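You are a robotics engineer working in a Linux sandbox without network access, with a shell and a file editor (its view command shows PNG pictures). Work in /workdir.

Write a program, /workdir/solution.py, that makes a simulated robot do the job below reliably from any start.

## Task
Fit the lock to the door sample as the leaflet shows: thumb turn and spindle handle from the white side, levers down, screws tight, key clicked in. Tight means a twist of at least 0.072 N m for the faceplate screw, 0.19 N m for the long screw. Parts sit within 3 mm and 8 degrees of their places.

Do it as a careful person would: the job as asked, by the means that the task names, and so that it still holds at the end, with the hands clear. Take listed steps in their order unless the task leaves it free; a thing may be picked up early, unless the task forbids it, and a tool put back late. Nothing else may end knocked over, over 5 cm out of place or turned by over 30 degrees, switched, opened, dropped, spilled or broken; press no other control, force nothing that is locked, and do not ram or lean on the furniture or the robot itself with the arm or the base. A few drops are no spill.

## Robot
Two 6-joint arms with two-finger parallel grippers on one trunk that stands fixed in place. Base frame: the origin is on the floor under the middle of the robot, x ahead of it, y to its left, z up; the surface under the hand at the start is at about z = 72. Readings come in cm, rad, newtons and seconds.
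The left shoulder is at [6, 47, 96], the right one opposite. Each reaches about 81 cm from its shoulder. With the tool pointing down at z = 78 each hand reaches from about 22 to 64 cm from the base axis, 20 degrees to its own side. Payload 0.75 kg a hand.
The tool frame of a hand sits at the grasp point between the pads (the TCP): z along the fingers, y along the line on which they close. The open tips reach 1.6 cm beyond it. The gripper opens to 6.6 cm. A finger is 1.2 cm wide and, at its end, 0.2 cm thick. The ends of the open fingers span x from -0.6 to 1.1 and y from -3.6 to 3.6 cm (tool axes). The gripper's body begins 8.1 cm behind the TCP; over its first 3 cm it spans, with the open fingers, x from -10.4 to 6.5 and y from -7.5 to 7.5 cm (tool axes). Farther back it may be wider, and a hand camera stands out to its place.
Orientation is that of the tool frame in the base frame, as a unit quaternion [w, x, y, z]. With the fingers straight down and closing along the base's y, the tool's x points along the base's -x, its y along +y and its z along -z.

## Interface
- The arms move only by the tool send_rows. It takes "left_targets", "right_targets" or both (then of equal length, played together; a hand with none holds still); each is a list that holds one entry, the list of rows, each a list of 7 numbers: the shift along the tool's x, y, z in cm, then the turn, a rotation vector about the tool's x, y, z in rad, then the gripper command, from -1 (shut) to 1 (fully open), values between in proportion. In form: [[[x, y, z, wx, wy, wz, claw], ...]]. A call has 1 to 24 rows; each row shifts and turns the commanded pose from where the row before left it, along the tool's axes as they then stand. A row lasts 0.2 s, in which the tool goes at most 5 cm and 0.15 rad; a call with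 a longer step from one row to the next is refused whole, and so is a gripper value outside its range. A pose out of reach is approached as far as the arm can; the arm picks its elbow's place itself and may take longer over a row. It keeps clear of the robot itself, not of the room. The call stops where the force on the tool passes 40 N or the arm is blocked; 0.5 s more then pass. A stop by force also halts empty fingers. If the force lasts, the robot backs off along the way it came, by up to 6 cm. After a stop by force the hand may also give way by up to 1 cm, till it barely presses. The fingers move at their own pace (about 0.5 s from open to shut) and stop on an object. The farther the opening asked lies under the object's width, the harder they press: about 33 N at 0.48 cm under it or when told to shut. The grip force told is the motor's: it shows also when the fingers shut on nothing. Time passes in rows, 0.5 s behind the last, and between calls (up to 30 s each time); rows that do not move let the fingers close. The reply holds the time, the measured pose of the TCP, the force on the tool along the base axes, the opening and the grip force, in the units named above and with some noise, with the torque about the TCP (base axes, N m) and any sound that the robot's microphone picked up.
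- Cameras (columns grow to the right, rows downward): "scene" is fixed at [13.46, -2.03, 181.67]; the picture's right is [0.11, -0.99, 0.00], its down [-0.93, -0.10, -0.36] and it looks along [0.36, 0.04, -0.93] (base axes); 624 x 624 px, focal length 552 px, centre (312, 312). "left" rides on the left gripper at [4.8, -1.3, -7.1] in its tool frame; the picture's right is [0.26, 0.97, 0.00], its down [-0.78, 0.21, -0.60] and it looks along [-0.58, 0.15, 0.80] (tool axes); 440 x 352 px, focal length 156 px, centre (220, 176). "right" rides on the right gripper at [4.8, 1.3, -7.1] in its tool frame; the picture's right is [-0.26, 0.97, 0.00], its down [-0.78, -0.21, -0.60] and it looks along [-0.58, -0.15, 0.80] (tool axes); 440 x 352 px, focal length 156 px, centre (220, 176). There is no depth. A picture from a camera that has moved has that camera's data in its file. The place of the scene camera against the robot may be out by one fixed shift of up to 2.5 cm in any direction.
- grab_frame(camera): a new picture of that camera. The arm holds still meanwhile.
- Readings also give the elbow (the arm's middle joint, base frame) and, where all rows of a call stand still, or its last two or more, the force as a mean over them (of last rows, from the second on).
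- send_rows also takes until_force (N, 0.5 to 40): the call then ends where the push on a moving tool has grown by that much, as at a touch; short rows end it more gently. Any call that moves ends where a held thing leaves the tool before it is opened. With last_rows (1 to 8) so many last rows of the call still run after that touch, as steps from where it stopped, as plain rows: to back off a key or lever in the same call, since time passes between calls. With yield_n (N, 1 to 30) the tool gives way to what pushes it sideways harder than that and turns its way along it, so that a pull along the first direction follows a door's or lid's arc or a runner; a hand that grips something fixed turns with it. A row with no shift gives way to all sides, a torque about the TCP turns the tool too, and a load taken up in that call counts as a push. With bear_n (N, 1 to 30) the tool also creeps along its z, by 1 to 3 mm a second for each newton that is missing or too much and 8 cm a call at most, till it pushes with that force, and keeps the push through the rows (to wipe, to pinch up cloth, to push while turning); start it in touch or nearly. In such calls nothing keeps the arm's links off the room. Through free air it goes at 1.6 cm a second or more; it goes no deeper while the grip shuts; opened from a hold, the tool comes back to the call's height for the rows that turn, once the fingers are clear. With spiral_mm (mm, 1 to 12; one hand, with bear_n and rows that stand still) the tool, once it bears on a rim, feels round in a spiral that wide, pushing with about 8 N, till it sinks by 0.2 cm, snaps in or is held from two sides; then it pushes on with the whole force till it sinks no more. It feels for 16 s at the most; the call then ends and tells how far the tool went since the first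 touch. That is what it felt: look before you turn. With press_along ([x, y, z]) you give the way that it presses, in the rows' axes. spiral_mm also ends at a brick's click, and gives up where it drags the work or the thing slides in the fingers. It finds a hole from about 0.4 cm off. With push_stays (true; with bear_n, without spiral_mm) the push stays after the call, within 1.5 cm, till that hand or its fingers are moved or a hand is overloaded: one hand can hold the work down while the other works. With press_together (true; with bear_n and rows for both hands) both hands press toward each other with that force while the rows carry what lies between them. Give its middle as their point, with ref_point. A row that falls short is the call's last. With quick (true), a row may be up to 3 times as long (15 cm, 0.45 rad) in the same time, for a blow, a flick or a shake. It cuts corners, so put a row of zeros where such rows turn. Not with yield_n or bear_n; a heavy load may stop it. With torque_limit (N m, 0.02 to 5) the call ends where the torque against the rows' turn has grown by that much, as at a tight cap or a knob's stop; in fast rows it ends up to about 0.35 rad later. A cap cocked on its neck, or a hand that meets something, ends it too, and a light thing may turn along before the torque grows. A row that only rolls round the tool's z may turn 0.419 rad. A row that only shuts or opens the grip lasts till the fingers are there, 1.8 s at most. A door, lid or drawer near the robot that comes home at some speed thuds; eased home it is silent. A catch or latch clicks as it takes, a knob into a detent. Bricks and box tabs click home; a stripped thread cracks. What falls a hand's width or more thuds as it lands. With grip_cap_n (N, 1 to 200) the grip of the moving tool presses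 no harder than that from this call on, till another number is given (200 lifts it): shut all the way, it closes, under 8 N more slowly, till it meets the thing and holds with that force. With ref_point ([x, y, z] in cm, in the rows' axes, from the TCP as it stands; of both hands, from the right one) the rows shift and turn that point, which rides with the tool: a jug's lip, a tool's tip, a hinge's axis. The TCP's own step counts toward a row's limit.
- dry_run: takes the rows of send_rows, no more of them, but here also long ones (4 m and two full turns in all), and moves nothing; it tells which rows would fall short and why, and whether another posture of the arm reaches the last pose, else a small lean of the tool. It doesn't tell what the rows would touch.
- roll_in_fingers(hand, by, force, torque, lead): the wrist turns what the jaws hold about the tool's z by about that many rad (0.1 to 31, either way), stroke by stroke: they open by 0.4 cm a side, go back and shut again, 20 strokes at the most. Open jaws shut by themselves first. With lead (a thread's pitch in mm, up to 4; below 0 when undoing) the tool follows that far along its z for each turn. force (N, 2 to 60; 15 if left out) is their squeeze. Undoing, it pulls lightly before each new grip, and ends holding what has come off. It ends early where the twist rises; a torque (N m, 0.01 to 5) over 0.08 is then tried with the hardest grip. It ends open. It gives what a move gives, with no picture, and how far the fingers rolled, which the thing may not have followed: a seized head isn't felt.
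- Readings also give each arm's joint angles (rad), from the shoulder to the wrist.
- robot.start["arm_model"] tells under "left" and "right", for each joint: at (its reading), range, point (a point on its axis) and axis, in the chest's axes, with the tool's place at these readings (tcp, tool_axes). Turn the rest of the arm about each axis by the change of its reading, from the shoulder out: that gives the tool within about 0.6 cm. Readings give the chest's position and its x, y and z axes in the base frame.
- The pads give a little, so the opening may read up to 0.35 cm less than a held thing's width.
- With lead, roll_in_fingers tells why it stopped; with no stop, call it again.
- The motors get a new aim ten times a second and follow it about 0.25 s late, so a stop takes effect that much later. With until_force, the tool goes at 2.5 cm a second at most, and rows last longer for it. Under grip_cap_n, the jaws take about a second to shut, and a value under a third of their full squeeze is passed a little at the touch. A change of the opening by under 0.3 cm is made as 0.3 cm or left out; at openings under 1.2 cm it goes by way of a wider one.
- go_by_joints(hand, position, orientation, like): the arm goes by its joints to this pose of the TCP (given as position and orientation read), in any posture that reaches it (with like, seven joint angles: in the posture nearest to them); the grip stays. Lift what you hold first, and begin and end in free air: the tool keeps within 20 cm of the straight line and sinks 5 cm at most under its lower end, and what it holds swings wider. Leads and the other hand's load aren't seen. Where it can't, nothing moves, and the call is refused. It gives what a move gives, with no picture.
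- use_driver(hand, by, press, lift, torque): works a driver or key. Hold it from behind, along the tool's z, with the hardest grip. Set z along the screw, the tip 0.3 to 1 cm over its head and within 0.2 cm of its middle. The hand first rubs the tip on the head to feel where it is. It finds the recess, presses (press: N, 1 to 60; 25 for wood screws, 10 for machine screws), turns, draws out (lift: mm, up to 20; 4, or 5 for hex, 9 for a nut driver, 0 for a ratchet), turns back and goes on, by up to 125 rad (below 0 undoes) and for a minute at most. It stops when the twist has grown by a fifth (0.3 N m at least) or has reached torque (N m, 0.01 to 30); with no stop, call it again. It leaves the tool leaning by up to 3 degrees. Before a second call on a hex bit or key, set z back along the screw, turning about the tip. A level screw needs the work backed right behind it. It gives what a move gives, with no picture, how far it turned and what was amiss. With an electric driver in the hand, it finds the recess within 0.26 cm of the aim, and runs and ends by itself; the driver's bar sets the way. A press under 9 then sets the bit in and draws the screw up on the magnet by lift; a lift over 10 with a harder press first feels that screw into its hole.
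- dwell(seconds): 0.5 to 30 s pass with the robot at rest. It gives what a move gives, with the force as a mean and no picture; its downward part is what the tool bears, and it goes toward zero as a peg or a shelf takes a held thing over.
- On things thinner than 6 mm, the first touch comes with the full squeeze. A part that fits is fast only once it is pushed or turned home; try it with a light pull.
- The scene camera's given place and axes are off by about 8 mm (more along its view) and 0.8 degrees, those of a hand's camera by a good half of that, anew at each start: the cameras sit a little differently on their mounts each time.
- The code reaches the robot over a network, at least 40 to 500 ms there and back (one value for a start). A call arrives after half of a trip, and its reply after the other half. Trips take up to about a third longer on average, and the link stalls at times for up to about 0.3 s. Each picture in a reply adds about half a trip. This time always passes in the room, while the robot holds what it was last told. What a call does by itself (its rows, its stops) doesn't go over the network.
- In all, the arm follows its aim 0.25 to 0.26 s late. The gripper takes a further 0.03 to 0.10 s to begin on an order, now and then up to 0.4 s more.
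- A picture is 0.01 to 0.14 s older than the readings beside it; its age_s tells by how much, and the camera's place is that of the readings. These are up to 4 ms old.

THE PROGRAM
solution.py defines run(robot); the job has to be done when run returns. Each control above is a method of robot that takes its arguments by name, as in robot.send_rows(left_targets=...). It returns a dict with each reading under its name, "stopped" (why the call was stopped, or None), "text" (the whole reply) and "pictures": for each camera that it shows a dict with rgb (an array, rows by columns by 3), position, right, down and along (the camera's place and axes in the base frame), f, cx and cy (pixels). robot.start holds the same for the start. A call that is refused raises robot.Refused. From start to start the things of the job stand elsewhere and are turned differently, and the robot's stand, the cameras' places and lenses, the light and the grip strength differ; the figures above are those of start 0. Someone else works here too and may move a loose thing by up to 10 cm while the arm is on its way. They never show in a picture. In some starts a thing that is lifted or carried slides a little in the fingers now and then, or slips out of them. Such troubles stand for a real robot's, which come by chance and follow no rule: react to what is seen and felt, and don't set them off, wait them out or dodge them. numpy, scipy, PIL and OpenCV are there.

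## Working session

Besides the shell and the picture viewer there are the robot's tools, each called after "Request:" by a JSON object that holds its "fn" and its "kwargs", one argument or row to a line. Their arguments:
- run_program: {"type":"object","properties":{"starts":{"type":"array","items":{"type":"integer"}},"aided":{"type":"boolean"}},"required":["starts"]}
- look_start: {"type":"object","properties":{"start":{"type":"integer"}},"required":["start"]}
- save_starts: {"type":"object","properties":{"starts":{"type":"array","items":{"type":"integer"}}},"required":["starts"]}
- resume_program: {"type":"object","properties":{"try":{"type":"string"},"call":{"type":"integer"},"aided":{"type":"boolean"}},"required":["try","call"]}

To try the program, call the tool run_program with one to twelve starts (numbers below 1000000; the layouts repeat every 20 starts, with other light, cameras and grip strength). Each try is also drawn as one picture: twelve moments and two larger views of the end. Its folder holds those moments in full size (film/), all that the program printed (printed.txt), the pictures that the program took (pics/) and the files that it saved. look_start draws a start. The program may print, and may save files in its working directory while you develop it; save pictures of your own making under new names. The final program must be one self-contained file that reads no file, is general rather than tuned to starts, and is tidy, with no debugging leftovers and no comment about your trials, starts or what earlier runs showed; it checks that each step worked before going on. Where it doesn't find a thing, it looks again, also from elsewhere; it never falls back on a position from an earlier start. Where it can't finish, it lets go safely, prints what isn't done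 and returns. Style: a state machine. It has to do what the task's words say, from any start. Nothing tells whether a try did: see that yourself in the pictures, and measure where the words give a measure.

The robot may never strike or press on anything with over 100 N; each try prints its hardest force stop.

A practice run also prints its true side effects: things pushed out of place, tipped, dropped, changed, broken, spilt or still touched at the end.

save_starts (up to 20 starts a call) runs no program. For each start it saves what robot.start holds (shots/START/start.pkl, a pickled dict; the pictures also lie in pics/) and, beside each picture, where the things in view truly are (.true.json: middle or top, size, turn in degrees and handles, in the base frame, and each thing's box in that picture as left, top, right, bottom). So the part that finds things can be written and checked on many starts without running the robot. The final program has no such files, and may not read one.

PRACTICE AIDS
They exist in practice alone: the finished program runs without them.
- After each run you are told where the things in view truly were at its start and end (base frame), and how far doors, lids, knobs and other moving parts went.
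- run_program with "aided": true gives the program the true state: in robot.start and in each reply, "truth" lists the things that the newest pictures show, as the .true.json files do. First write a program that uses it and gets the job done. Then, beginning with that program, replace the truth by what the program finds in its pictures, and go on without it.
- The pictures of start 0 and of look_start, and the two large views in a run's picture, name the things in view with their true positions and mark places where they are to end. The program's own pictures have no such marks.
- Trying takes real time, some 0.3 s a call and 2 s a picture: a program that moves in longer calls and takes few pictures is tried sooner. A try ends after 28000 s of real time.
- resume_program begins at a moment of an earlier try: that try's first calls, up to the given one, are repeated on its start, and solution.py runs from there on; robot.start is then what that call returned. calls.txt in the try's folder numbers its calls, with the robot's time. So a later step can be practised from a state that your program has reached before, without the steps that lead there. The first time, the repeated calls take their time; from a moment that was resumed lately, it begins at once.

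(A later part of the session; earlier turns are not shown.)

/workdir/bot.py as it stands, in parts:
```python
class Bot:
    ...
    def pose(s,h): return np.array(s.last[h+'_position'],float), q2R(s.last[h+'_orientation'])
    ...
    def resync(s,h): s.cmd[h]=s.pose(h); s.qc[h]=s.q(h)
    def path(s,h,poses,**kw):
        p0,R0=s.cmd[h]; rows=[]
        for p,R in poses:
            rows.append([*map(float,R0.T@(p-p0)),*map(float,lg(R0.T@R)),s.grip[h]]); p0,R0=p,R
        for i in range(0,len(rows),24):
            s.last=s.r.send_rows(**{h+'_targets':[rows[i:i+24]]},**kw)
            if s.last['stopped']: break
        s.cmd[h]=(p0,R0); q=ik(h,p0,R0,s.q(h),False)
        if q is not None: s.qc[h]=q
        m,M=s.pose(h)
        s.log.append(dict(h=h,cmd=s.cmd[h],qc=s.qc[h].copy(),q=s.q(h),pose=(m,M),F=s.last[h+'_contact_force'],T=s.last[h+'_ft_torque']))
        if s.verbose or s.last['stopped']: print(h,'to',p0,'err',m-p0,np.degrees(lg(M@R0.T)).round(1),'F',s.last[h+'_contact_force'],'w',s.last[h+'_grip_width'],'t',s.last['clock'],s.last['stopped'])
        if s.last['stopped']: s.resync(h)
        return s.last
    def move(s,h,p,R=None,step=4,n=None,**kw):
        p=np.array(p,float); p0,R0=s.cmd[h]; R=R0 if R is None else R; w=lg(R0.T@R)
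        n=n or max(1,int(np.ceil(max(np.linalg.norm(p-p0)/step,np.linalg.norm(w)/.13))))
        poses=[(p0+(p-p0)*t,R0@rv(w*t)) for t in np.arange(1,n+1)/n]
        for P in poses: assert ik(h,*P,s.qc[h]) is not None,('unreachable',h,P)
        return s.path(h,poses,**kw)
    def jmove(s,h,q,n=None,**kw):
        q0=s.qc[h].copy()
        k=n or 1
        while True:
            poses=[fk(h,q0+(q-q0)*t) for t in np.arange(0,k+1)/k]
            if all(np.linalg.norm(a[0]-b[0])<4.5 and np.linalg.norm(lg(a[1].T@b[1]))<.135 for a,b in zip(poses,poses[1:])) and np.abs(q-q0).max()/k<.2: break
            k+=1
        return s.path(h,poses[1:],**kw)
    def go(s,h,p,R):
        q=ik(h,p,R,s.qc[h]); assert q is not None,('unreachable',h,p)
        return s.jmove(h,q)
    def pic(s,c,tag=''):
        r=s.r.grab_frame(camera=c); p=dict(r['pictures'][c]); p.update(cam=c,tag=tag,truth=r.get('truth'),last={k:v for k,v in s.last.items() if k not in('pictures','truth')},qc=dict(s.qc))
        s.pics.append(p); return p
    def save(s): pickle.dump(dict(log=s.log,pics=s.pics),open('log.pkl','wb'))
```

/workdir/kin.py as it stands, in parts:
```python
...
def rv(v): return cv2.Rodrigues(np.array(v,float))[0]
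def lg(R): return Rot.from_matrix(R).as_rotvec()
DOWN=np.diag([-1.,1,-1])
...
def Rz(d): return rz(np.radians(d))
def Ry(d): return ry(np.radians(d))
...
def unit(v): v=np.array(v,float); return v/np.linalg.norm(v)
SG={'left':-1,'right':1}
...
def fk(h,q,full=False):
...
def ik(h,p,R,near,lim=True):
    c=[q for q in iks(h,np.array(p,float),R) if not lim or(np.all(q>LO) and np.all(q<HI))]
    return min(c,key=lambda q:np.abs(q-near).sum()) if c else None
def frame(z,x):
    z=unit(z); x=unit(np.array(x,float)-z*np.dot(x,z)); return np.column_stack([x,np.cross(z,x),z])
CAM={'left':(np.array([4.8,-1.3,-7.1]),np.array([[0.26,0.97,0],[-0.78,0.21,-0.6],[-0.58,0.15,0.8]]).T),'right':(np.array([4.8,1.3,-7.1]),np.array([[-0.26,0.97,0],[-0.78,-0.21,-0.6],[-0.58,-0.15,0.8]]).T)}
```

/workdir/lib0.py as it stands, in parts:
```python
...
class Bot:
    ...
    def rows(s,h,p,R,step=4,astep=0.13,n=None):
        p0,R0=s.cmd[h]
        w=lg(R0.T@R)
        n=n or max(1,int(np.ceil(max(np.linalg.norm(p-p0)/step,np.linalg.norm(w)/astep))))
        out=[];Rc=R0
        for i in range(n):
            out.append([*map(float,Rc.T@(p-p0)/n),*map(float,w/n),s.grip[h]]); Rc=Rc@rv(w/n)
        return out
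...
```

View /workdir/v/a.png

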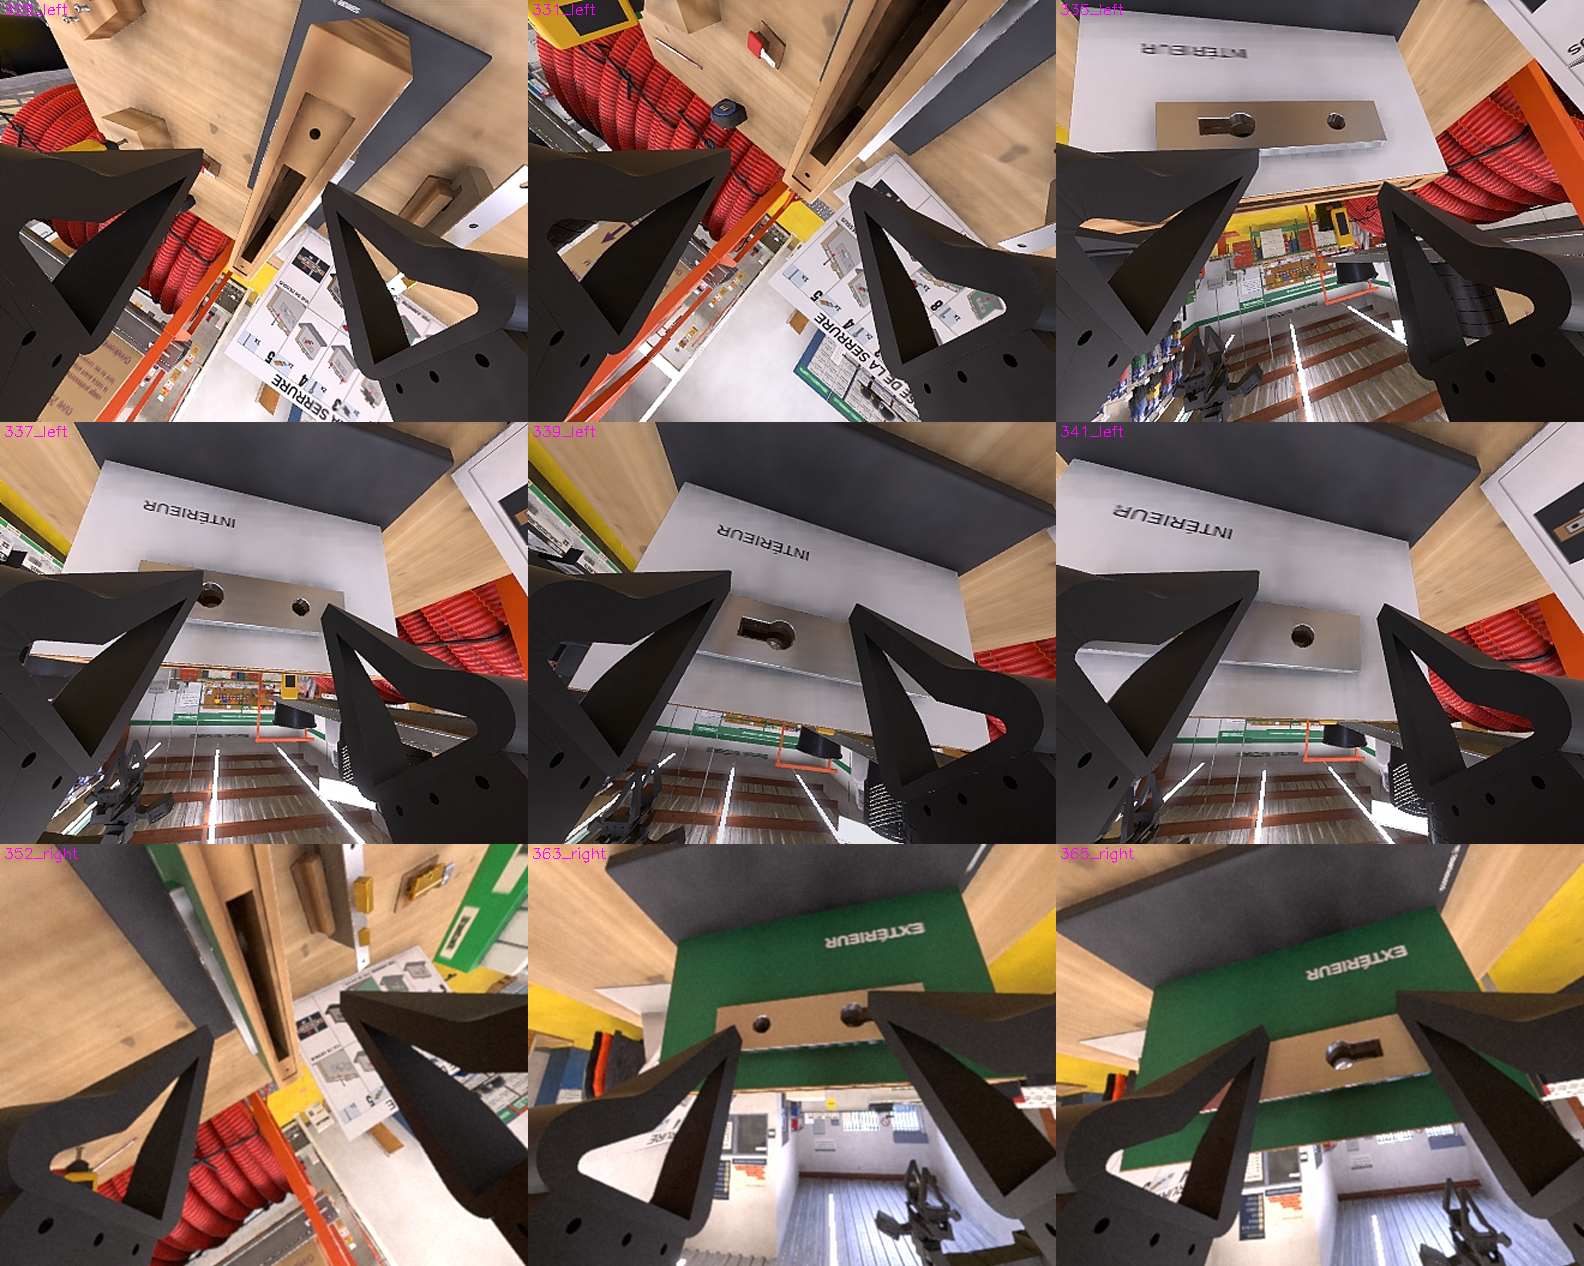

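```bash
cd /workdir; python3 - <<'E'
from kin import *
L=pickle.load(open('runs/006_start0/log.pkl','rb'))
log=L['log'][1:]
q0=log[0]['q'];c0=log[0]['qc']
for i,l in enumerate(log):
    qq=ik('left',*l['pose'],l['q'])
    print(i,'cmd',(1000*(l['qc']-c0)).round().astype(int),'q',(1000*(l['q']-q0)).round().astype(int),'q0 %.1f'%(1000*(qq[0]-q0[0])),(l['pose'][0]-log[0]['pose'][0]).round(2),l['F'])
E
```

```text
0 cmd [0 0 0 0 0 0] q [0 0 0 0 0 0] q0 -1.0 [0. 0. 0.] [-6.6, 5.1, -2.0]
1 cmd [1 0 0 0 0 0] q [ 0  2 -7  0 -1 -1] q0 -0.4 [ 0.11 -0.1   0.12] [-7.0, 4.9, -1.9]
2 cmd [2 0 0 0 0 0] q [ 0  2 -7  0 -1 -1] q0 0.2 [ 0.12 -0.14  0.12] [-7.4, 4.4, -2.5]
3 cmd [3 0 0 0 0 0] q [ 3  2 -8 -2 -1  0] q0 2.8 [ 0.05 -0.25  0.15] [-6.5, 4.5, -3.2]
4 cmd [4 0 0 0 0 0] q [ 3  2 -8 -2 -1  0] q0 2.8 [ 0.05 -0.25  0.15] [-7.2, 5.3, -3.0]
5 cmd [5 0 0 0 0 0] q [ 5  2 -8 -2 -1 -1] q0 4.8 [-0.01 -0.33  0.16] [-6.5, 4.8, -2.8]
6 cmd [6 0 0 0 0 0] q [ 5  2 -8  0 -1 -5] q0 4.1 [-0.01 -0.36  0.17] [-4.7, 3.8, -1.5]
7 cmd [7 0 0 0 0 0] q [  5   2 -10   0  -1  -5] q0 4.8 [-0.03 -0.39  0.18] [-7.9, 5.2, -2.6]
8 cmd [8 0 0 0 0 0] q [  5   2 -10   0  -1  -5] q0 4.7 [-0.04 -0.41  0.19] [-7.9, 4.2, -2.8]
9 cmd [9 0 0 0 0 0] q [  7   3 -10   0  -1  -3] q0 6.6 [-0.05 -0.51  0.23] [-7.9, 5.4, -2.4]
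10 cmd [10  0  0  0  0  0] q [  8   3 -14   0  -1  -3] q0 7.9 [-0.04 -0.57  0.26] [-7.1, 4.7, -3.2]
11 cmd [11  0  0  0  0  0] q [  8   3 -14   0  -1  -1] q0 8.1 [-0.05 -0.58  0.27] [-7.1, 5.4, -3.1]
12 cmd [12  0  0  0  0  0] q [  8   3 -14   0  -1  -1] q0 9.5 [-0.08 -0.63  0.26] [-4.2, 4.1, -1.9]
13 cmd [13  0  0  0  0  0] q [  8   3 -14   0  -1  -1] q0 9.5 [-0.08 -0.63  0.26] [-4.1, 3.7, -2.3]
14 cmd [14  0  0  0  0  0] q [ 10   3 -14   2  -1  -7] q0 9.1 [-0.12 -0.68  0.26] [0.2, 0.2, 0.3]
15 cmd [15  0  0  0  0  0] q [ 10   3 -14   2  -1  -7] q0 9.5 [-0.14 -0.69  0.27] [-0.9, 0.7, 0.5]
16 cmd [16  0  0  0  0  0] q [ 12   3 -14   2  -1  -7] q0 12.5 [-0.21 -0.8   0.29] [-2.8, 2.6, -1.5]
17 cmd [17  0  0  0  0  0] q [ 12   3 -14   2  -1  -7] q0 12.6 [-0.22 -0.8   0.29] [-1.5, 0.6, 0.4]
18 cmd [18  0  0  0  0  0] q [ 14   3 -14   2  -1  -5] q0 14.6 [-0.28 -0.87  0.27] [-0.7, 0.8, 0.1]
19 cmd [19  0  0  0  0  0] q [ 15   3 -14   2  -1  -5] q0 14.7 [-0.31 -0.92  0.27] [-1.0, 1.1, 0.8]
20 cmd [20  0  0  0  0  0] q [ 17   3 -14   2  -1  -3] q0 16.6 [-0.35 -1.    0.28] [0.1, 0.7, 0.5]
21 cmd [21  0  0  0  0  0] q [ 19   3 -14   2  -1   0] q0 18.3 [-0.41 -1.05  0.28] [-0.3, 0.0, 1.4]
22 cmd [22  0  0  0  0  0] q [ 19   3 -14   2  -1   0] q0 18.3 [-0.41 -1.05  0.28] [-0.2, 0.3, 1.1]
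23 cmd [23  0  0  0  0  0] q [ 19   3 -14   2  -1  -5] q0 19.7 [-0.44 -1.09  0.28] [-1.3, 1.1, 0.3]
24 cmd [24  0  0  0  0  0] q [ 19   3 -14   3  -1  -5] q0 18.9 [-0.44 -1.09  0.28] [-1.4, 1.0, 0.7]
25 cmd [25  0  0  0  0  0] q [ 19   3 -14   3  -1  -5] q0 19.6 [-0.45 -1.12  0.28] [-0.6, 1.5, 0.3]
26 cmd [26  0  0  0  0  0] q [ 22   3 -14   3  -1  -5] q0 22.3 [-0.56 -1.25  0.29] [-3.8, 3.0, -1.4]
27 cmd [27  0  0  0  0  0] q [ 22   3 -14   3  -1  -5] q0 22.3 [-0.56 -1.25  0.29] [-3.3, 2.9, -1.3]
28 cmd [28  0  0  0  0  0] q [ 22   3 -14   3  -1  -5] q0 22.3 [-0.56 -1.25  0.29] [-3.8, 2.4, -0.1]
29 cmd [29  0  0  0  0  0] q [ 24   3 -14   3  -1  -5] q0 23.4 [-0.6  -1.3   0.25] [-3.0, 1.3, -0.8]
30 cmd [30  0  0  0  0  0] q [ 24   3 -14   3  -1  -5] q0 23.7 [-0.6  -1.3   0.25] [-3.3, 2.9, -1.4]
31 cmd [30  0  0  0  0  0] q [ 24   3 -14   3  -1  -5] q0 23.7 [-0.6  -1.3   0.25] [-3.5, 3.6, -1.4]
32 cmd [30  0  0  0  0  0] q [ 24   3 -14   3  -1  -5] q0 23.7 [-0.6  -1.3   0.25] [-3.5, 3.0, -1.7]
33 cmd [30  0  0  0  0  0] q [ 24   3 -14   3  -1  -5] q0 23.7 [-0.6  -1.3   0.25] [-3.2, 2.7, -1.1]
34 cmd [30  0  0  0  0  0] q [ 24   3 -14   3  -1  -5] q0 23.7 [-0.6  -1.3   0.25] [-3.5, 2.5, -0.5]
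35 cmd [30  0  0  0  0  0] q [ 24   3 -14   3  -1  -5] q0 23.7 [-0.6  -1.3   0.25] [-3.7, 2.3, -0.2]
36 cmd [30  0  0  0  0  0] q [ 24   3 -14   3  -1  -5] q0 23.7 [-0.6  -1.3   0.25] [-3.0, 2.4, -0.7]
37 cmd [32  0  0  0  0  0] q [ 28   3 -14   2  -1  -1] q0 27.5 [-0.72 -1.45  0.29] [-3.3, 3.0, -1.0]
38 cmd [34  0  0  0  0  0] q [ 28   3 -14   5  -1  -8] q0 27.8 [-0.74 -1.48  0.29] [-3.6, 3.1, -0.4]
39 cmd [36  0  0  0  0  0] q [ 29   3 -14   5  -1  -8] q0 29.1 [-0.77 -1.53  0.27] [-0.8, 1.4, 0.5]
40 cmd [38  0  0  0  0  0] q [ 31   3 -14   5  -1  -7] q0 30.0 [-0.81 -1.62  0.28] [-1.3, 0.6, 0.2]
41 cmd [40  0  0  0  0  0] q [ 31   3 -14   5  -1  -7] q0 31.8 [-0.87 -1.68  0.28] [0.0, 0.9, 0.4]
42 cmd [42  0  0  0  0  0] q [ 33   3 -14   5  -1  -5] q0 33.4 [-0.93 -1.72  0.28] [-0.9, 1.2, 0.7]
43 cmd [44  0  0  0  0  0] q [ 33   3 -14   7  -1 -12] q0 33.6 [-0.95 -1.75  0.28] [2.1, -0.7, 2.1]
44 cmd [46  0  0  0  0  0] q [ 35   3 -14   7  -1 -12] q0 34.4 [-0.97 -1.83  0.28] [-1.0, 1.1, 0.2]
45 cmd [48  0  0  0  0  0] q [ 38   3 -14   7  -1  -8] q0 37.8 [-1.1  -1.97  0.29] [2.1, -0.9, 1.5]
46 cmd [50  0  0  0  0  0] q [ 38   3 -14   7  -1  -8] q0 37.8 [-1.1  -1.97  0.29] [2.2, -1.3, 3.1]
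47 cmd [52  0  0  0  0  0] q [ 42   3 -14  14   2 -15] q0 41.7 [-1.32 -2.18  0.28] [0.1, 0.4, 1.0]
48 cmd [54  0  0  0  0  0] q [ 42   3 -14  14   0 -15] q0 40.4 [-1.29 -2.19  0.29] [1.5, 0.1, 1.9]
49 cmd [56  0  0  0  0  0] q [ 42   3 -12  12  -1 -14] q0 42.2 [-1.27 -2.19  0.28] [4.2, -2.5, 3.0]
50 cmd [58  0  0  0  0  0] q [ 43   3 -12  10  -1 -10] q0 43.5 [-1.3  -2.24  0.27] [3.7, -2.3, 3.0]
51 cmd [60  0  0  0  0  0] q [ 43   3 -12  19   0 -19] q0 43.4 [-1.48 -2.36  0.26] [-0.4, 0.7, 0.6]
52 cmd [30  0  0  0  0  0] q [ 15   3 -12  21   0 -17] q0 15.2 [-0.54 -1.17  0.28] [4.6, -2.4, 2.8]
53 cmd [60  0  0  0  0  0] q [ 42   3 -12  17   2 -14] q0 42.9 [-1.4  -2.26  0.25] [-0.3, -0.9, 0.6]
54 cmd [30  0  0  0  0  0] q [ 17   3 -12  19   2 -21] q0 16.6 [-0.59 -1.2   0.25] [2.0, -0.5, 2.0]
55 cmd [60  0  0  0  0  0] q [ 42   3 -12  21   0 -17] q0 41.9 [-1.42 -2.29  0.27] [3.3, -2.5, 1.7]
56 cmd [30  0  0  0  0  0] q [ 17   3 -10  21  -3 -17] q0 17.0 [-0.54 -1.26  0.24] [1.7, -2.3, 2.9]
57 cmd [60  0  0  0  0  0] q [ 42   3 -10  17   0 -15] q0 40.8 [-1.38 -2.21  0.21] [0.6, 0.3, 0.6]
58 cmd [30  0  0  0  0  0] q [ 17   3 -10  19   0 -19] q0 17.3 [-0.6  -1.22  0.22] [0.2, -0.5, 1.0]
59 cmd [60  0  0  0  0  0] q [ 40   3 -10  22   0 -21] q0 38.8 [-1.37 -2.17  0.24] [0.4, 1.0, 0.5]
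60 cmd [59  1 -2  0  1 -1] q [ 40   3 -10  22   0 -21] q0 39.0 [-1.37 -2.18  0.24] [-2.9, 3.0, -2.5]
61 cmd [59  3 -4  1  2 -1] q [ 40   3 -10  22   0 -21] q0 39.0 [-1.37 -2.18  0.24] [-2.1, 2.4, -1.1]
62 cmd [58  4 -7  1  3 -2] q [ 40   3 -10  22   0 -22] q0 39.0 [-1.38 -2.18  0.24] [-6.8, 5.4, -3.6]
63 cmd [57  6 -9  1  3 -3] q [ 40   3 -10  22   0 -22] q0 39.0 [-1.38 -2.18  0.24] [-6.0, 4.7, -4.2]
64 cmd [ 57   7 -11   1   4  -3] q [ 40   3 -15  22   2 -24] q0 39.7 [-1.31 -2.24  0.35] [-7.4, 5.6, -3.8]
65 cmd [ 56   9 -14   2   5  -4] q [ 40   3 -15  22   2 -24] q0 39.6 [-1.3  -2.24  0.35] [-8.1, 5.7, -3.1]
66 cmd [ 55  10 -16   2   6  -5] q [ 40   3 -15  24   4 -26] q0 38.6 [-1.31 -2.24  0.38] [-7.5, 5.3, -3.4]
67 cmd [ 55  12 -18   2   7  -5] q [ 40   5 -21  24   6 -26] q0 39.1 [-1.28 -2.3   0.46] [-7.7, 5.2, -3.1]
68 cmd [ 54  13 -20   2   8  -6] q [ 40   9 -24  24   6 -26] q0 39.0 [-1.23 -2.33  0.43] [-7.7, 5.0, -3.2]
69 cmd [ 53  15 -23   3   9  -7] q [ 38   9 -24  24   6 -28] q0 38.3 [-1.21 -2.32  0.41] [-7.8, 5.6, -2.2]
70 cmd [ 53  16 -25   3   9  -7] q [ 38   9 -24  24   6 -28] q0 38.1 [-1.21 -2.31  0.41] [-7.2, 5.4, -2.2]
71 cmd [ 52  18 -27   3  10  -8] q [ 38  14 -35  24  11 -28] q0 37.1 [-1.05 -2.37  0.47] [-7.9, 5.6, -1.5]
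72 cmd [ 51  19 -30   4  11  -9] q [ 36  16 -35  24  11 -29] q0 36.5 [-1.03 -2.35  0.45] [-7.1, 4.4, -2.2]
73 cmd [ 51  21 -32   4  12  -9] q [ 36  16 -35  24  11 -29] q0 36.5 [-1.03 -2.35  0.45] [-6.6, 4.1, -2.0]
74 cmd [ 50  22 -34   4  13 -10] q [ 35  17 -36  26  11 -31] q0 34.7 [-0.91 -2.32  0.37] [-7.8, 5.2, -3.2]
75 cmd [ 49  24 -37   4  14 -11] q [ 35  21 -42  26  13 -31] q0 34.5 [-0.84 -2.37  0.38] [-8.5, 5.1, -3.7]
76 cmd [ 49  25 -39   5  15 -11] q [ 35  21 -43  26  13 -31] q0 34.2 [-0.83 -2.36  0.39] [-8.1, 5.9, -3.0]
77 cmd [ 48  27 -41   5  16 -12] q [ 33  24 -49  26  16 -33] q0 31.9 [-0.7  -2.32  0.4 ] [-8.5, 5.3, -3.2]
78 cmd [ 48  28 -44   5  17 -12] q [ 33  24 -49  26  16 -33] q0 31.9 [-0.7  -2.32  0.4 ] [-7.3, 4.6, -3.7]
79 cmd [ 47  30 -46   5  17 -13] q [ 33  24 -49  26  16 -33] q0 31.9 [-0.7  -2.32  0.4 ] [-7.9, 5.9, -3.1]
```

```bash
cd /workdir; cat > main.py <<'E'
def run(robot):
    b=Bot(robot)
    try:
        b.go('right',[30,-40,108],DOWN)
        b.go('left',[45,25,102],DOWN)
        for row in ([0,.004,0,0,0,0],[0,.014,0,0,0,0],[0,-.017,0,0,0,0],[0,0,0,0,0,.0004],[0,0,0,0,0,.0012],[0,0,0,0,0,-.0016],[0,0,0,0,0,.00004]):
            p0,R0=b.pose('left')
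            for k in range(8): b.last=robot.send_rows(left_targets=[[row+[1]]*24])
            p,R=b.pose('left'); print(row,'want',np.array(row)*192,'got',R0.T@(p-p0),lg(R0.T@R))
        for row in ([0,.03,0,0,0,0],[0,-.03,0,0,0,0],[0,0,0,0,0,.003]):
            p0,R0=b.pose('left')
            for k in range(50): b.last=robot.send_rows(left_targets=[[row+[1]]])
            p,R=b.pose('left'); print(row,'want',np.array(row)*50,'got',R0.T@(p-p0),lg(R0.T@R))
        b.resync('left')
        # push the door sample along +x at its near end
        b.go('left',[40,15,102],frame([.4,-.3,-.9],[-1,0,0]))
        b.grip['left']=-1
        b.go('left',[35,1,100],frame([.5,-.3,-.8],[-1,0,0]))
        b.move('left',[35,0,78])
        for k in range(3):
            r=b.move('left',b.cmd['left'][0]+[5,0,0],until_force=25,step=.4); print(r['text'][:300] if k==0 else '')
            print([t for t in b.pic('scene')['truth'] if t['name']=='door sample'])
        b.move('left',b.cmd['left'][0]+[-5,0,0])
    finally: b.save()
E
cat kin.py bot.py main.py > solution.py
```

```text
(no output)
```

Request:
{"fn": "run_program", "kwargs": {
  "starts": [0],
  "aided": true
}}

```text
start 0: the program ran to its end; ended at 439 s after 218 calls; force stops 0; side effects: wj door is still touched; picture: runs/007_start0/film.png
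truly, at the start (base frame, cm): mortise lock middle [51.9, 18.2, 77.5], turned -72.0 degrees; lock cylinder middle [58.0, 41.4, 74.5], turned -154.0 degrees; spindle handle middle [43.4, 37.2, 72.9], turned 12.0 degrees; socket handle middle [35.9, -19.5, 72.9], turned 26.0 degrees; door key middle [68.4, -18.6, 74.4], turned -98.0 degrees; door sample middle [52.0, 0.0, 81.2], turned -90.0 degrees; lock holder middle [51.9, 18.2, 74.0], turned -72.0 degrees; screw stand middle [49.0, -37.5, 74.2], turned -57.0 degrees; electric cross screwdriver middle [68.3, -35.5, 87.9], turned -77.0 degrees
truly, at the end (base frame, cm): mortise lock middle [51.9, 18.2, 77.5], turned -72.0 degrees; lock cylinder middle [58.0, 41.4, 74.5], turned -154.0 degrees; spindle handle middle [43.4, 37.2, 72.9], turned 12.0 degrees; socket handle middle [35.9, -19.5, 72.9], turned 26.0 degrees; door key middle [68.4, -18.6, 74.4], turned -98.0 degrees; door sample middle [57.1, -0.7, 81.2], turned -83.0 degrees; lock holder middle [51.9, 18.2, 74.0], turned -72.0 degrees; key rest middle [68.3, -18.7, 73.0], turned -98.0 degrees; screw stand middle [49.0, -37.5, 74.2], turned -57.0 degrees; tool block middle [68.4, -35.5, 75.5], turned -77.0 degrees; electric cross screwdriver middle [68.3, -35.5, 87.9], turned -77.0 degrees; way bar (green end pushed in: it drives in; red: o middle [67.8, -35.6, 82.8], slid to 0.5 (shut -0.5, open 0.5); cylinder rest middle [58.5, 40.4, 73.0], turned -87.0 degrees
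truly, parts that move: way bar (green end pushed in: it drives in; red: o slides from -5 (shut) to 5 (open) mm: 5 at the start, 5 to 5 on the way, 5 at the end
0.    0.    0.    0.   ] got [ 0.01 -0.03 -0.01] [0.002 0.    0.   ]
[0, 0.014, 0, 0, 0, 0] want [0.    2.688 0.    0.    0.    0.   ] got [-0.279  1.471  0.582] [-0.006  0.01   0.004]
[0, -0.017, 0, 0, 0, 0] want [ 0.    -3.264  0.     0.     0.     0.   ] got [ 0.111 -3.449 -0.665] [ 0.01  -0.014  0.   ]
[0, 0, 0, 0, 0, 0.0004] want [0.    0.    0.    0.    0.    0.077] got [-0.05  -0.12  -0.019] [-0.004 -0.002  0.064]
[0, 0, 0, 0, 0, 0.0012] want [0.   0.   0.   0.   0.   0.23] got [-0.004 -0.07   0.02 ] [0.002 0.    0.231]
[0, 0, 0, 0, 0, -0.0016] want [ 0.     0.     0.     0.     0.    -0.307] got [-0.002  0.063  0.02 ] [-0.002 -0.001 -0.293]
[0, 0, 0, 0, 0, 4e-05] want [0.    0.    0.    0.    0.    0.008] got [0. 0. 0.] [0. 0. 0.]
[0, 0.03, 0, 0, 0, 0] want [0.  1.5 0.  0.  0.  0. ] got [-0.128  1.243  0.615] [-0.006  0.014 -0.   ]
[0, -0.03, 0, 0, 0, 0] want [ 0.  -1.5  0.   0.   0.   0. ] got [ 0.227 -1.079 -0.679] [ 0.008 -0.014 -0.002]
[0, 0, 0, 0, 0, 0.003] want [0.   0.   0.   0.   0.   0.15] got [-0.09  -0.22   0.081] [0.    0.    0.144]
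left to [ 40.  15. 102.] err [-0.04 -0.11 -0.55] [ 0.8  0.7 -0.3] F [6.5, -5.7, 1.3] w 6.6 t 425.1 None
left to [ 35.   1. 100.] err [-0.55  0.27 -0.13] [ 0.7  0.2 -0.2] F [-2.8, 6.3, -1.0] w 0.0 t 426.4 None
left to [35.  0. 78.] err [0.14 0.16 0.3 ] [ 0.3 -0.3  0.5] F [-1.3, 2.7, 2.9] w 0.0 t 428.2 None
left to [40.  0. 78.] err [-2.26 -0.87 -0.12] [ 0.6  0.2 -1.9] F [-10.9, 6.0, 3.2] w 0.0 t 431.4 None
clock: 431.4
left_position: [37.74, -0.87, 77.88]
left_orientation: [0.253, -0.03, 0.952, -0.171]
left_contact_force: [-10.9, 6.0, 3.2]
left_ft_torque: [0.21, 0.05, 0.04]
left_grip_width: 0.0
left_grip_force: 25.6
left_joint angles: [1.086, 0.742, 0.0, 1.555, -0.812, 0.408, 1.831]
left_elbow: [17.51
[{'name': 'door sample', 'centre': [52.0, 0.0, 81.2], 'size': [17.0, 29.0, 18.5], 'yaw': -90.0, 'tilt': 0, 'foot_top_z': [72.0, 90.5]}]
left to [45.  0. 78.] err [-5.29 -3.4   0.35] [-0.2  0.3 -5.1] F [-19.8, 10.9, 9.4] w 0.0 t 434.7 None

[{'name': 'door sample', 'centre': [53.5, -0.5, 81.2], 'size': [17.0, 29.0, 18.5], 'yaw': -87.0, 'tilt': 0, 'foot_top_z': [72.0, 90.5]}]
left to [50.  0. 78.] err [-6.59 -5.    0.52] [-0.9  0.7 -5.8] F [-22.4, 10.7, 7.8] w 0.0 t 438.0 None

[{'name': 'door sample', 'centre': [57.0, -0.9, 81.2], 'size': [17.0, 29.0, 18.5], 'yaw': -83.0, 'tilt': 0, 'foot_top_z': [72.0, 90.5]}]
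left to [45.  0. 78.] err [-2.17 -1.   -1.46] [ 1.4  1.  -1.7] F [1.6, -10.5, -5.7] w 0.0 t 439.1 None
```

```bash
cd /workdir
cat > t1.py <<'E'
from kin import *
L=pickle.load(open('runs/005_start0/log.pkl','rb'))
def ray(p,u,v):
    R=np.column_stack([p['right'],p['down'],p['along']]); return p['position'],R@[(u-p['cx'])/p['f'],(v-p['cy'])/p['f'],1]
def hit(p,u,v,ax,c):
    o,d=ray(p,u,v); return o+d*(c-o[ax])/d[ax]-[52,0,72]
P=L['pics']
p=P[4]
for n,(u,v) in dict(a=(1157,102),b=(1374,100),c=(1386,140),d=(1156,150),sp=(1336,121),cy=(1242,124),tail=(1199,127)).items(): print(n,hit(p,(u-1056)/1.2,v/1.2,1,3.1))
for (u,v) in [(1395,38),(1447,172),(1105,22)]: print(hit(p,(u-1056)/1.2,v/1.2,1,2.2))
p=P[1]
for (u,v) in [(311,24),(412,76),(307,92),(354,110),(315,134),(285,165),(307,172),(242,267),(227,268),(250,280)]: print(hit(p,u/1.2,v/1.2,2,90.5))
im=cv2.resize(P[1]['rgb'][0:250,170:360,::-1],None,fx=4,fy=4,interpolation=cv2.INTER_CUBIC)
im2=cv2.resize(P[6]['rgb'][130:255,130:290,::-1],None,fx=4,fy=4,interpolation=cv2.INTER_CUBIC)
im3=cv2.resize(P[7]['rgb'][130:255,130:290,::-1],None,fx=4,fy=4,interpolation=cv2.INTER_CUBIC)
cv2.imwrite('v/a.png',np.hstack([im,np.vstack([im2,im3])]))
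E
python3 t1.py
```

```text
a [-7.982  3.1   11.11 ]
b [ 7.767  3.1   11.473]
c [ 7.615  3.1   15.336]
d [-8.177  3.1   14.586]
sp [ 3.833  3.1   13.305]
cy [-3.053  3.1   13.104]
tail [-5.718  3.1   13.149]
[13.557  2.2    2.854]
[13.353  2.2   18.489]
[-11.4     2.2     3.082]
[-13.631  -1.903  18.5  ]
[-13.546   1.814  18.5  ]
[-11.812  -1.158  18.5  ]
[-12.      0.838  18.5  ]
[-10.468  -0.076  18.5  ]
[-8.165 -0.761 18.5  ]
[-8.475  0.489 18.5  ]
[ 8.338 -0.474 18.5  ]
[11.758 -2.322 18.5  ]
[10.717  1.253 18.5  ]
```

View /workdir/v/a.png

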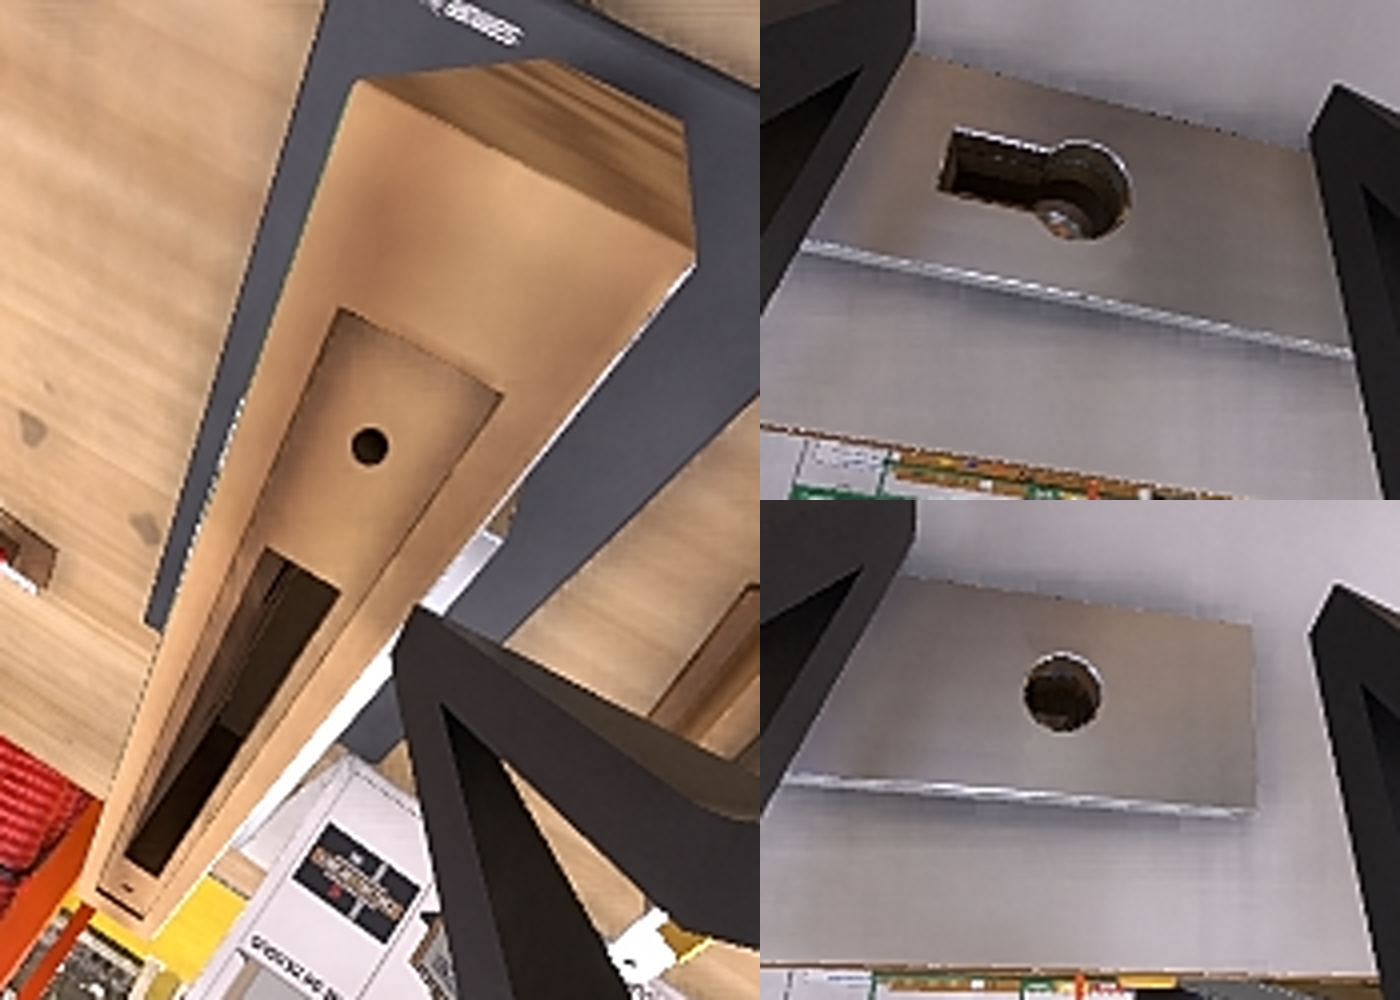

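```bash
cd /workdir; ls . runs
```

```text
.:
bot.py
kin.py
lib0.py
main.py
mont.py
pics
runs
shots
solution.py
start0
t1.py
t_mont.py
v

runs:
002_start1
003_start0
004_start0
005_start0
006_start0
007_start0
```

```bash
cd /workdir; python3 - <<'E'
s=open('bot.py').read()
s=s.replace("rows.append([*map(float,R0.T@(p-p0)),*map(float,lg(R0.T@R)),s.grip[h]]); p0,R0=p,R",
"a=(R0.T@(p-p0)).round(2); w=lg(R0.T@R).round(4); rows.append([*map(float,a),*map(float,w),s.grip[h]]); p0,R0=p0+R0@a,R0@rv(w)")
s+='''    def jaw(s,h,w,**kw):
        s.grip[h]=float(np.clip(w/3.3-1,-1,1)); s.path(h,[s.cmd[h]]*3,**kw); return s.last[h+'_grip_width']
def balls(h,q,w=6.6):
    p,R,ax,pt=fk(h,q,True); B=[]
    for g in(-1,1):
        for z,y,r in((1,.2,.7),(-.5,.4,.9),(-2,.8,1.2),(-4,1.3,1.7),(-6,1.8,2.2)): B.append((0,g*(w/2+y),z,r))
    for y in(-6,-3,0,3,6):
        for x in(-2.5,0,2.5): B.append((x,y,-9.7,1.9))
    B+=[(5,0,-8.3,2),(-8,0,-10.5,3),(-4,0,-13,2.5),(0,0,-14,3.5),(0,0,-19,4)]
    B=np.array(B); C=p+B[:,:3]@R.T
    F=pt[2]+np.linspace(0,1,7)[:,None]*(pt[3]-pt[2])
    return np.vstack([C,F]),np.r_[B[:,3],[4]*7]
def clearance(h,q,boxes,w=6.6):
    C,r=balls(h,q,w); d=(C[:,2]-72-r).min()
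    for c,R,half in boxes:
        e=np.abs((C-c)@R)-half; d=min(d,(np.linalg.norm(np.maximum(e,0),axis=1)+np.minimum(e.max(1),0)-r).min())
    return d
def tboxes(T):
    B=[]
    for n,t in T.items():
        if 'size' not in t: continue
        c=np.array(t['centre']); R=Rz(t['yaw']); sz=np.array(t['size'])
        if n=='door sample': B+=[(c,R,np.array([3.2,13.2,9.3])),(c-[0,0,8.2],R,np.array([8.5,14.5,1]))]
        elif t['tilt']==0: B.append((c,R,sz/2))
        else: B.append((c,np.eye(3),np.array([sz.max()*.55,sz.max()*.55,sz.min()/2])))
    return B
def view(b,h,target,dist,d,boxes,px=(220,95),margin=1.5):
    cp,cR=CAM[h]; ray=unit(cR@[(px[0]-220)/156,(px[1]-176)/156,1]); best=None
    rng=np.random.default_rng(0); d=unit(d)
    for k in range(1200):
        dd=unit(d+rng.normal(size=3)*.25*k/1200)
        R=frame(dd,rng.normal(size=3))@frame(ray,[1,0,0]).T
        p=np.array(target)-dd*dist-R@cp
        q=ik(h,p,R,np.array([.5,.5,1.3,0,1,0]))
        if q is None or abs(q[4])<.25 or q[2]<.45 or abs(q[3])>1.7 or abs(q[5])>2.4 or clearance(h,q,boxes)<margin: continue
        cost=10*np.linalg.norm(dd-d)+.3*np.abs(q-b.qc[h]).sum()
        if best is None or cost<best[0]: best=(cost,q)
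    return None if best is None else best[1]
def travel(b,h,q,boxes,w=6.6,margin=1.):
    q0=b.qc[h].copy(); rng=np.random.default_rng(1)
    m=min(margin,clearance(h,q0,boxes,w)-.2,clearance(h,q,boxes,w)-.2)
    def ok(a,c): return all(clearance(h,a+(c-a)*t,boxes,w)>m for t in np.linspace(0,1,25)) and a[4]*c[4]>0
    if ok(q0,q): return b.jmove(h,q)
    for k in range(300):
        u=np.array([0,-1,0,0,0,0])*rng.uniform(.1,.7); v=rng.normal(size=6)*.2*k/300
        if ok(q0,q0+u+v) and ok(q0+u+v,q+u+v) and ok(q+u+v,q):
            b.jmove(h,q0+u+v); b.jmove(h,q+u+v); return b.jmove(h,q)
    print('no way'); return None
'''
open('bot.py','w').write(s)
E
cat > main.py <<'E'
def run(robot):
    b=Bot(robot); b.verbose=False
    try:
        b.go('right',[32,-38,106],DOWN); b.go('left',[32,38,106],DOWN)
        T={}
        def upd(p):
            for t in p['truth']: T[t['name']]=t
        for t in robot.start['truth']: T[t['name']]=t
        for c in('scene','left','right'): upd(b.pic(c,'home'))
        for h in('left','right'):
            g=-SG[h]
            for k,(p,z) in enumerate([([42,38*g,104],[0,0,-1]),([45,20*g,104],[0,0,-1]),([52,30*g,103],[0,0,-1])]):
                b.go(h,p,frame(z,[-1,0,0])); upd(b.pic(h,'over'))
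        B=tboxes(T)
        for h in('left','right'):
            g=-SG[h]
            b.go(h,[40,60*g,100],DOWN); b.go(h,[36,57*g,84],Ry(20)@DOWN)
            for w in(6.6,5,3.5,2,1,0): b.jaw(h,w); b.pic(h,'finger')
            b.jaw(h,6.6); b.go(h,[40,50*g,104],DOWN)
        C=lambda n:np.array(T[n]['centre'])
        def shots(h,n,off,views):
            if n not in T: print('missing',n); return
            for dist,d in views:
                q=view(b,h,C(n)+off,dist,d,B)
                if q is None or travel(b,h,q,B) is None: print('no view',n,d); continue
                upd(b.pic(h,n))
        shots('left','lock cylinder',0,[(11,[0,0,-1]),(10,[.7,0,-.7]),(11,[.2,.8,-.6]),(11,[.2,-.8,-.6])])
        shots('left','spindle handle',0,[(16,[0,0,-1]),(14,[.6,.5,-.6]),(14,[-.3,-.6,-.7])])
        shots('left','mortise lock',[0,0,2],[(18,[0,-.2,-1]),(16,[0,-.9,-.35]),(16,[.7,-.4,-.6]),(12,[.1,-.6,-.8])])
        shots('left','door sample',[0,0,9],[(14,[.1,-.3,-1]),(22,[.4,-.6,-.7])])
        travel(b,'left',ik('left',[40,20,100],Rz(-90)@Ry(-45)@DOWN,b.qc['left']),B)
        shots('right','door key',0,[(9,[.3,0,-1]),(9,[.7,0,-.7]),(10,[.4,.7,-.6]),(10,[.5,-.6,-.6])])
        shots('right','socket handle',0,[(14,[0,0,-1]),(12,[.4,-.7,-.6]),(12,[.6,.4,-.7])])
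        shots('right','screw stand',[0,0,3],[(11,[0,0,-1]),(10,[.7,0,-.7]),(11,[.8,.3,-.4])])
        shots('right','electric cross screwdriver',[0,0,-3],[(18,[1,0,-.2]),(18,[.7,.7,-.3]),(20,[.6,-.4,-.6]),(17,[.5,0,-.9])])
        shots('right','door sample',[0,0,9],[(14,[.1,.3,-1]),(22,[.4,.6,-.7])])
        travel(b,'right',ik('right',[40,-8,104],Rz(90)@Ry(-45)@DOWN,b.qc['right']),B)
        travel(b,'left',ik('left',[40,14,108],Rz(0)@DOWN,b.qc['left']),B)
        b.pic('right','other')
        travel(b,'left',ik('left',[40,14,108],Rz(90)@DOWN,b.qc['left']),B)
        b.pic('right','other')
        b.pics[-1]['T']=T
    finally: b.save()
E
cat kin.py bot.py main.py > solution.py
```

```text
(no output)
```

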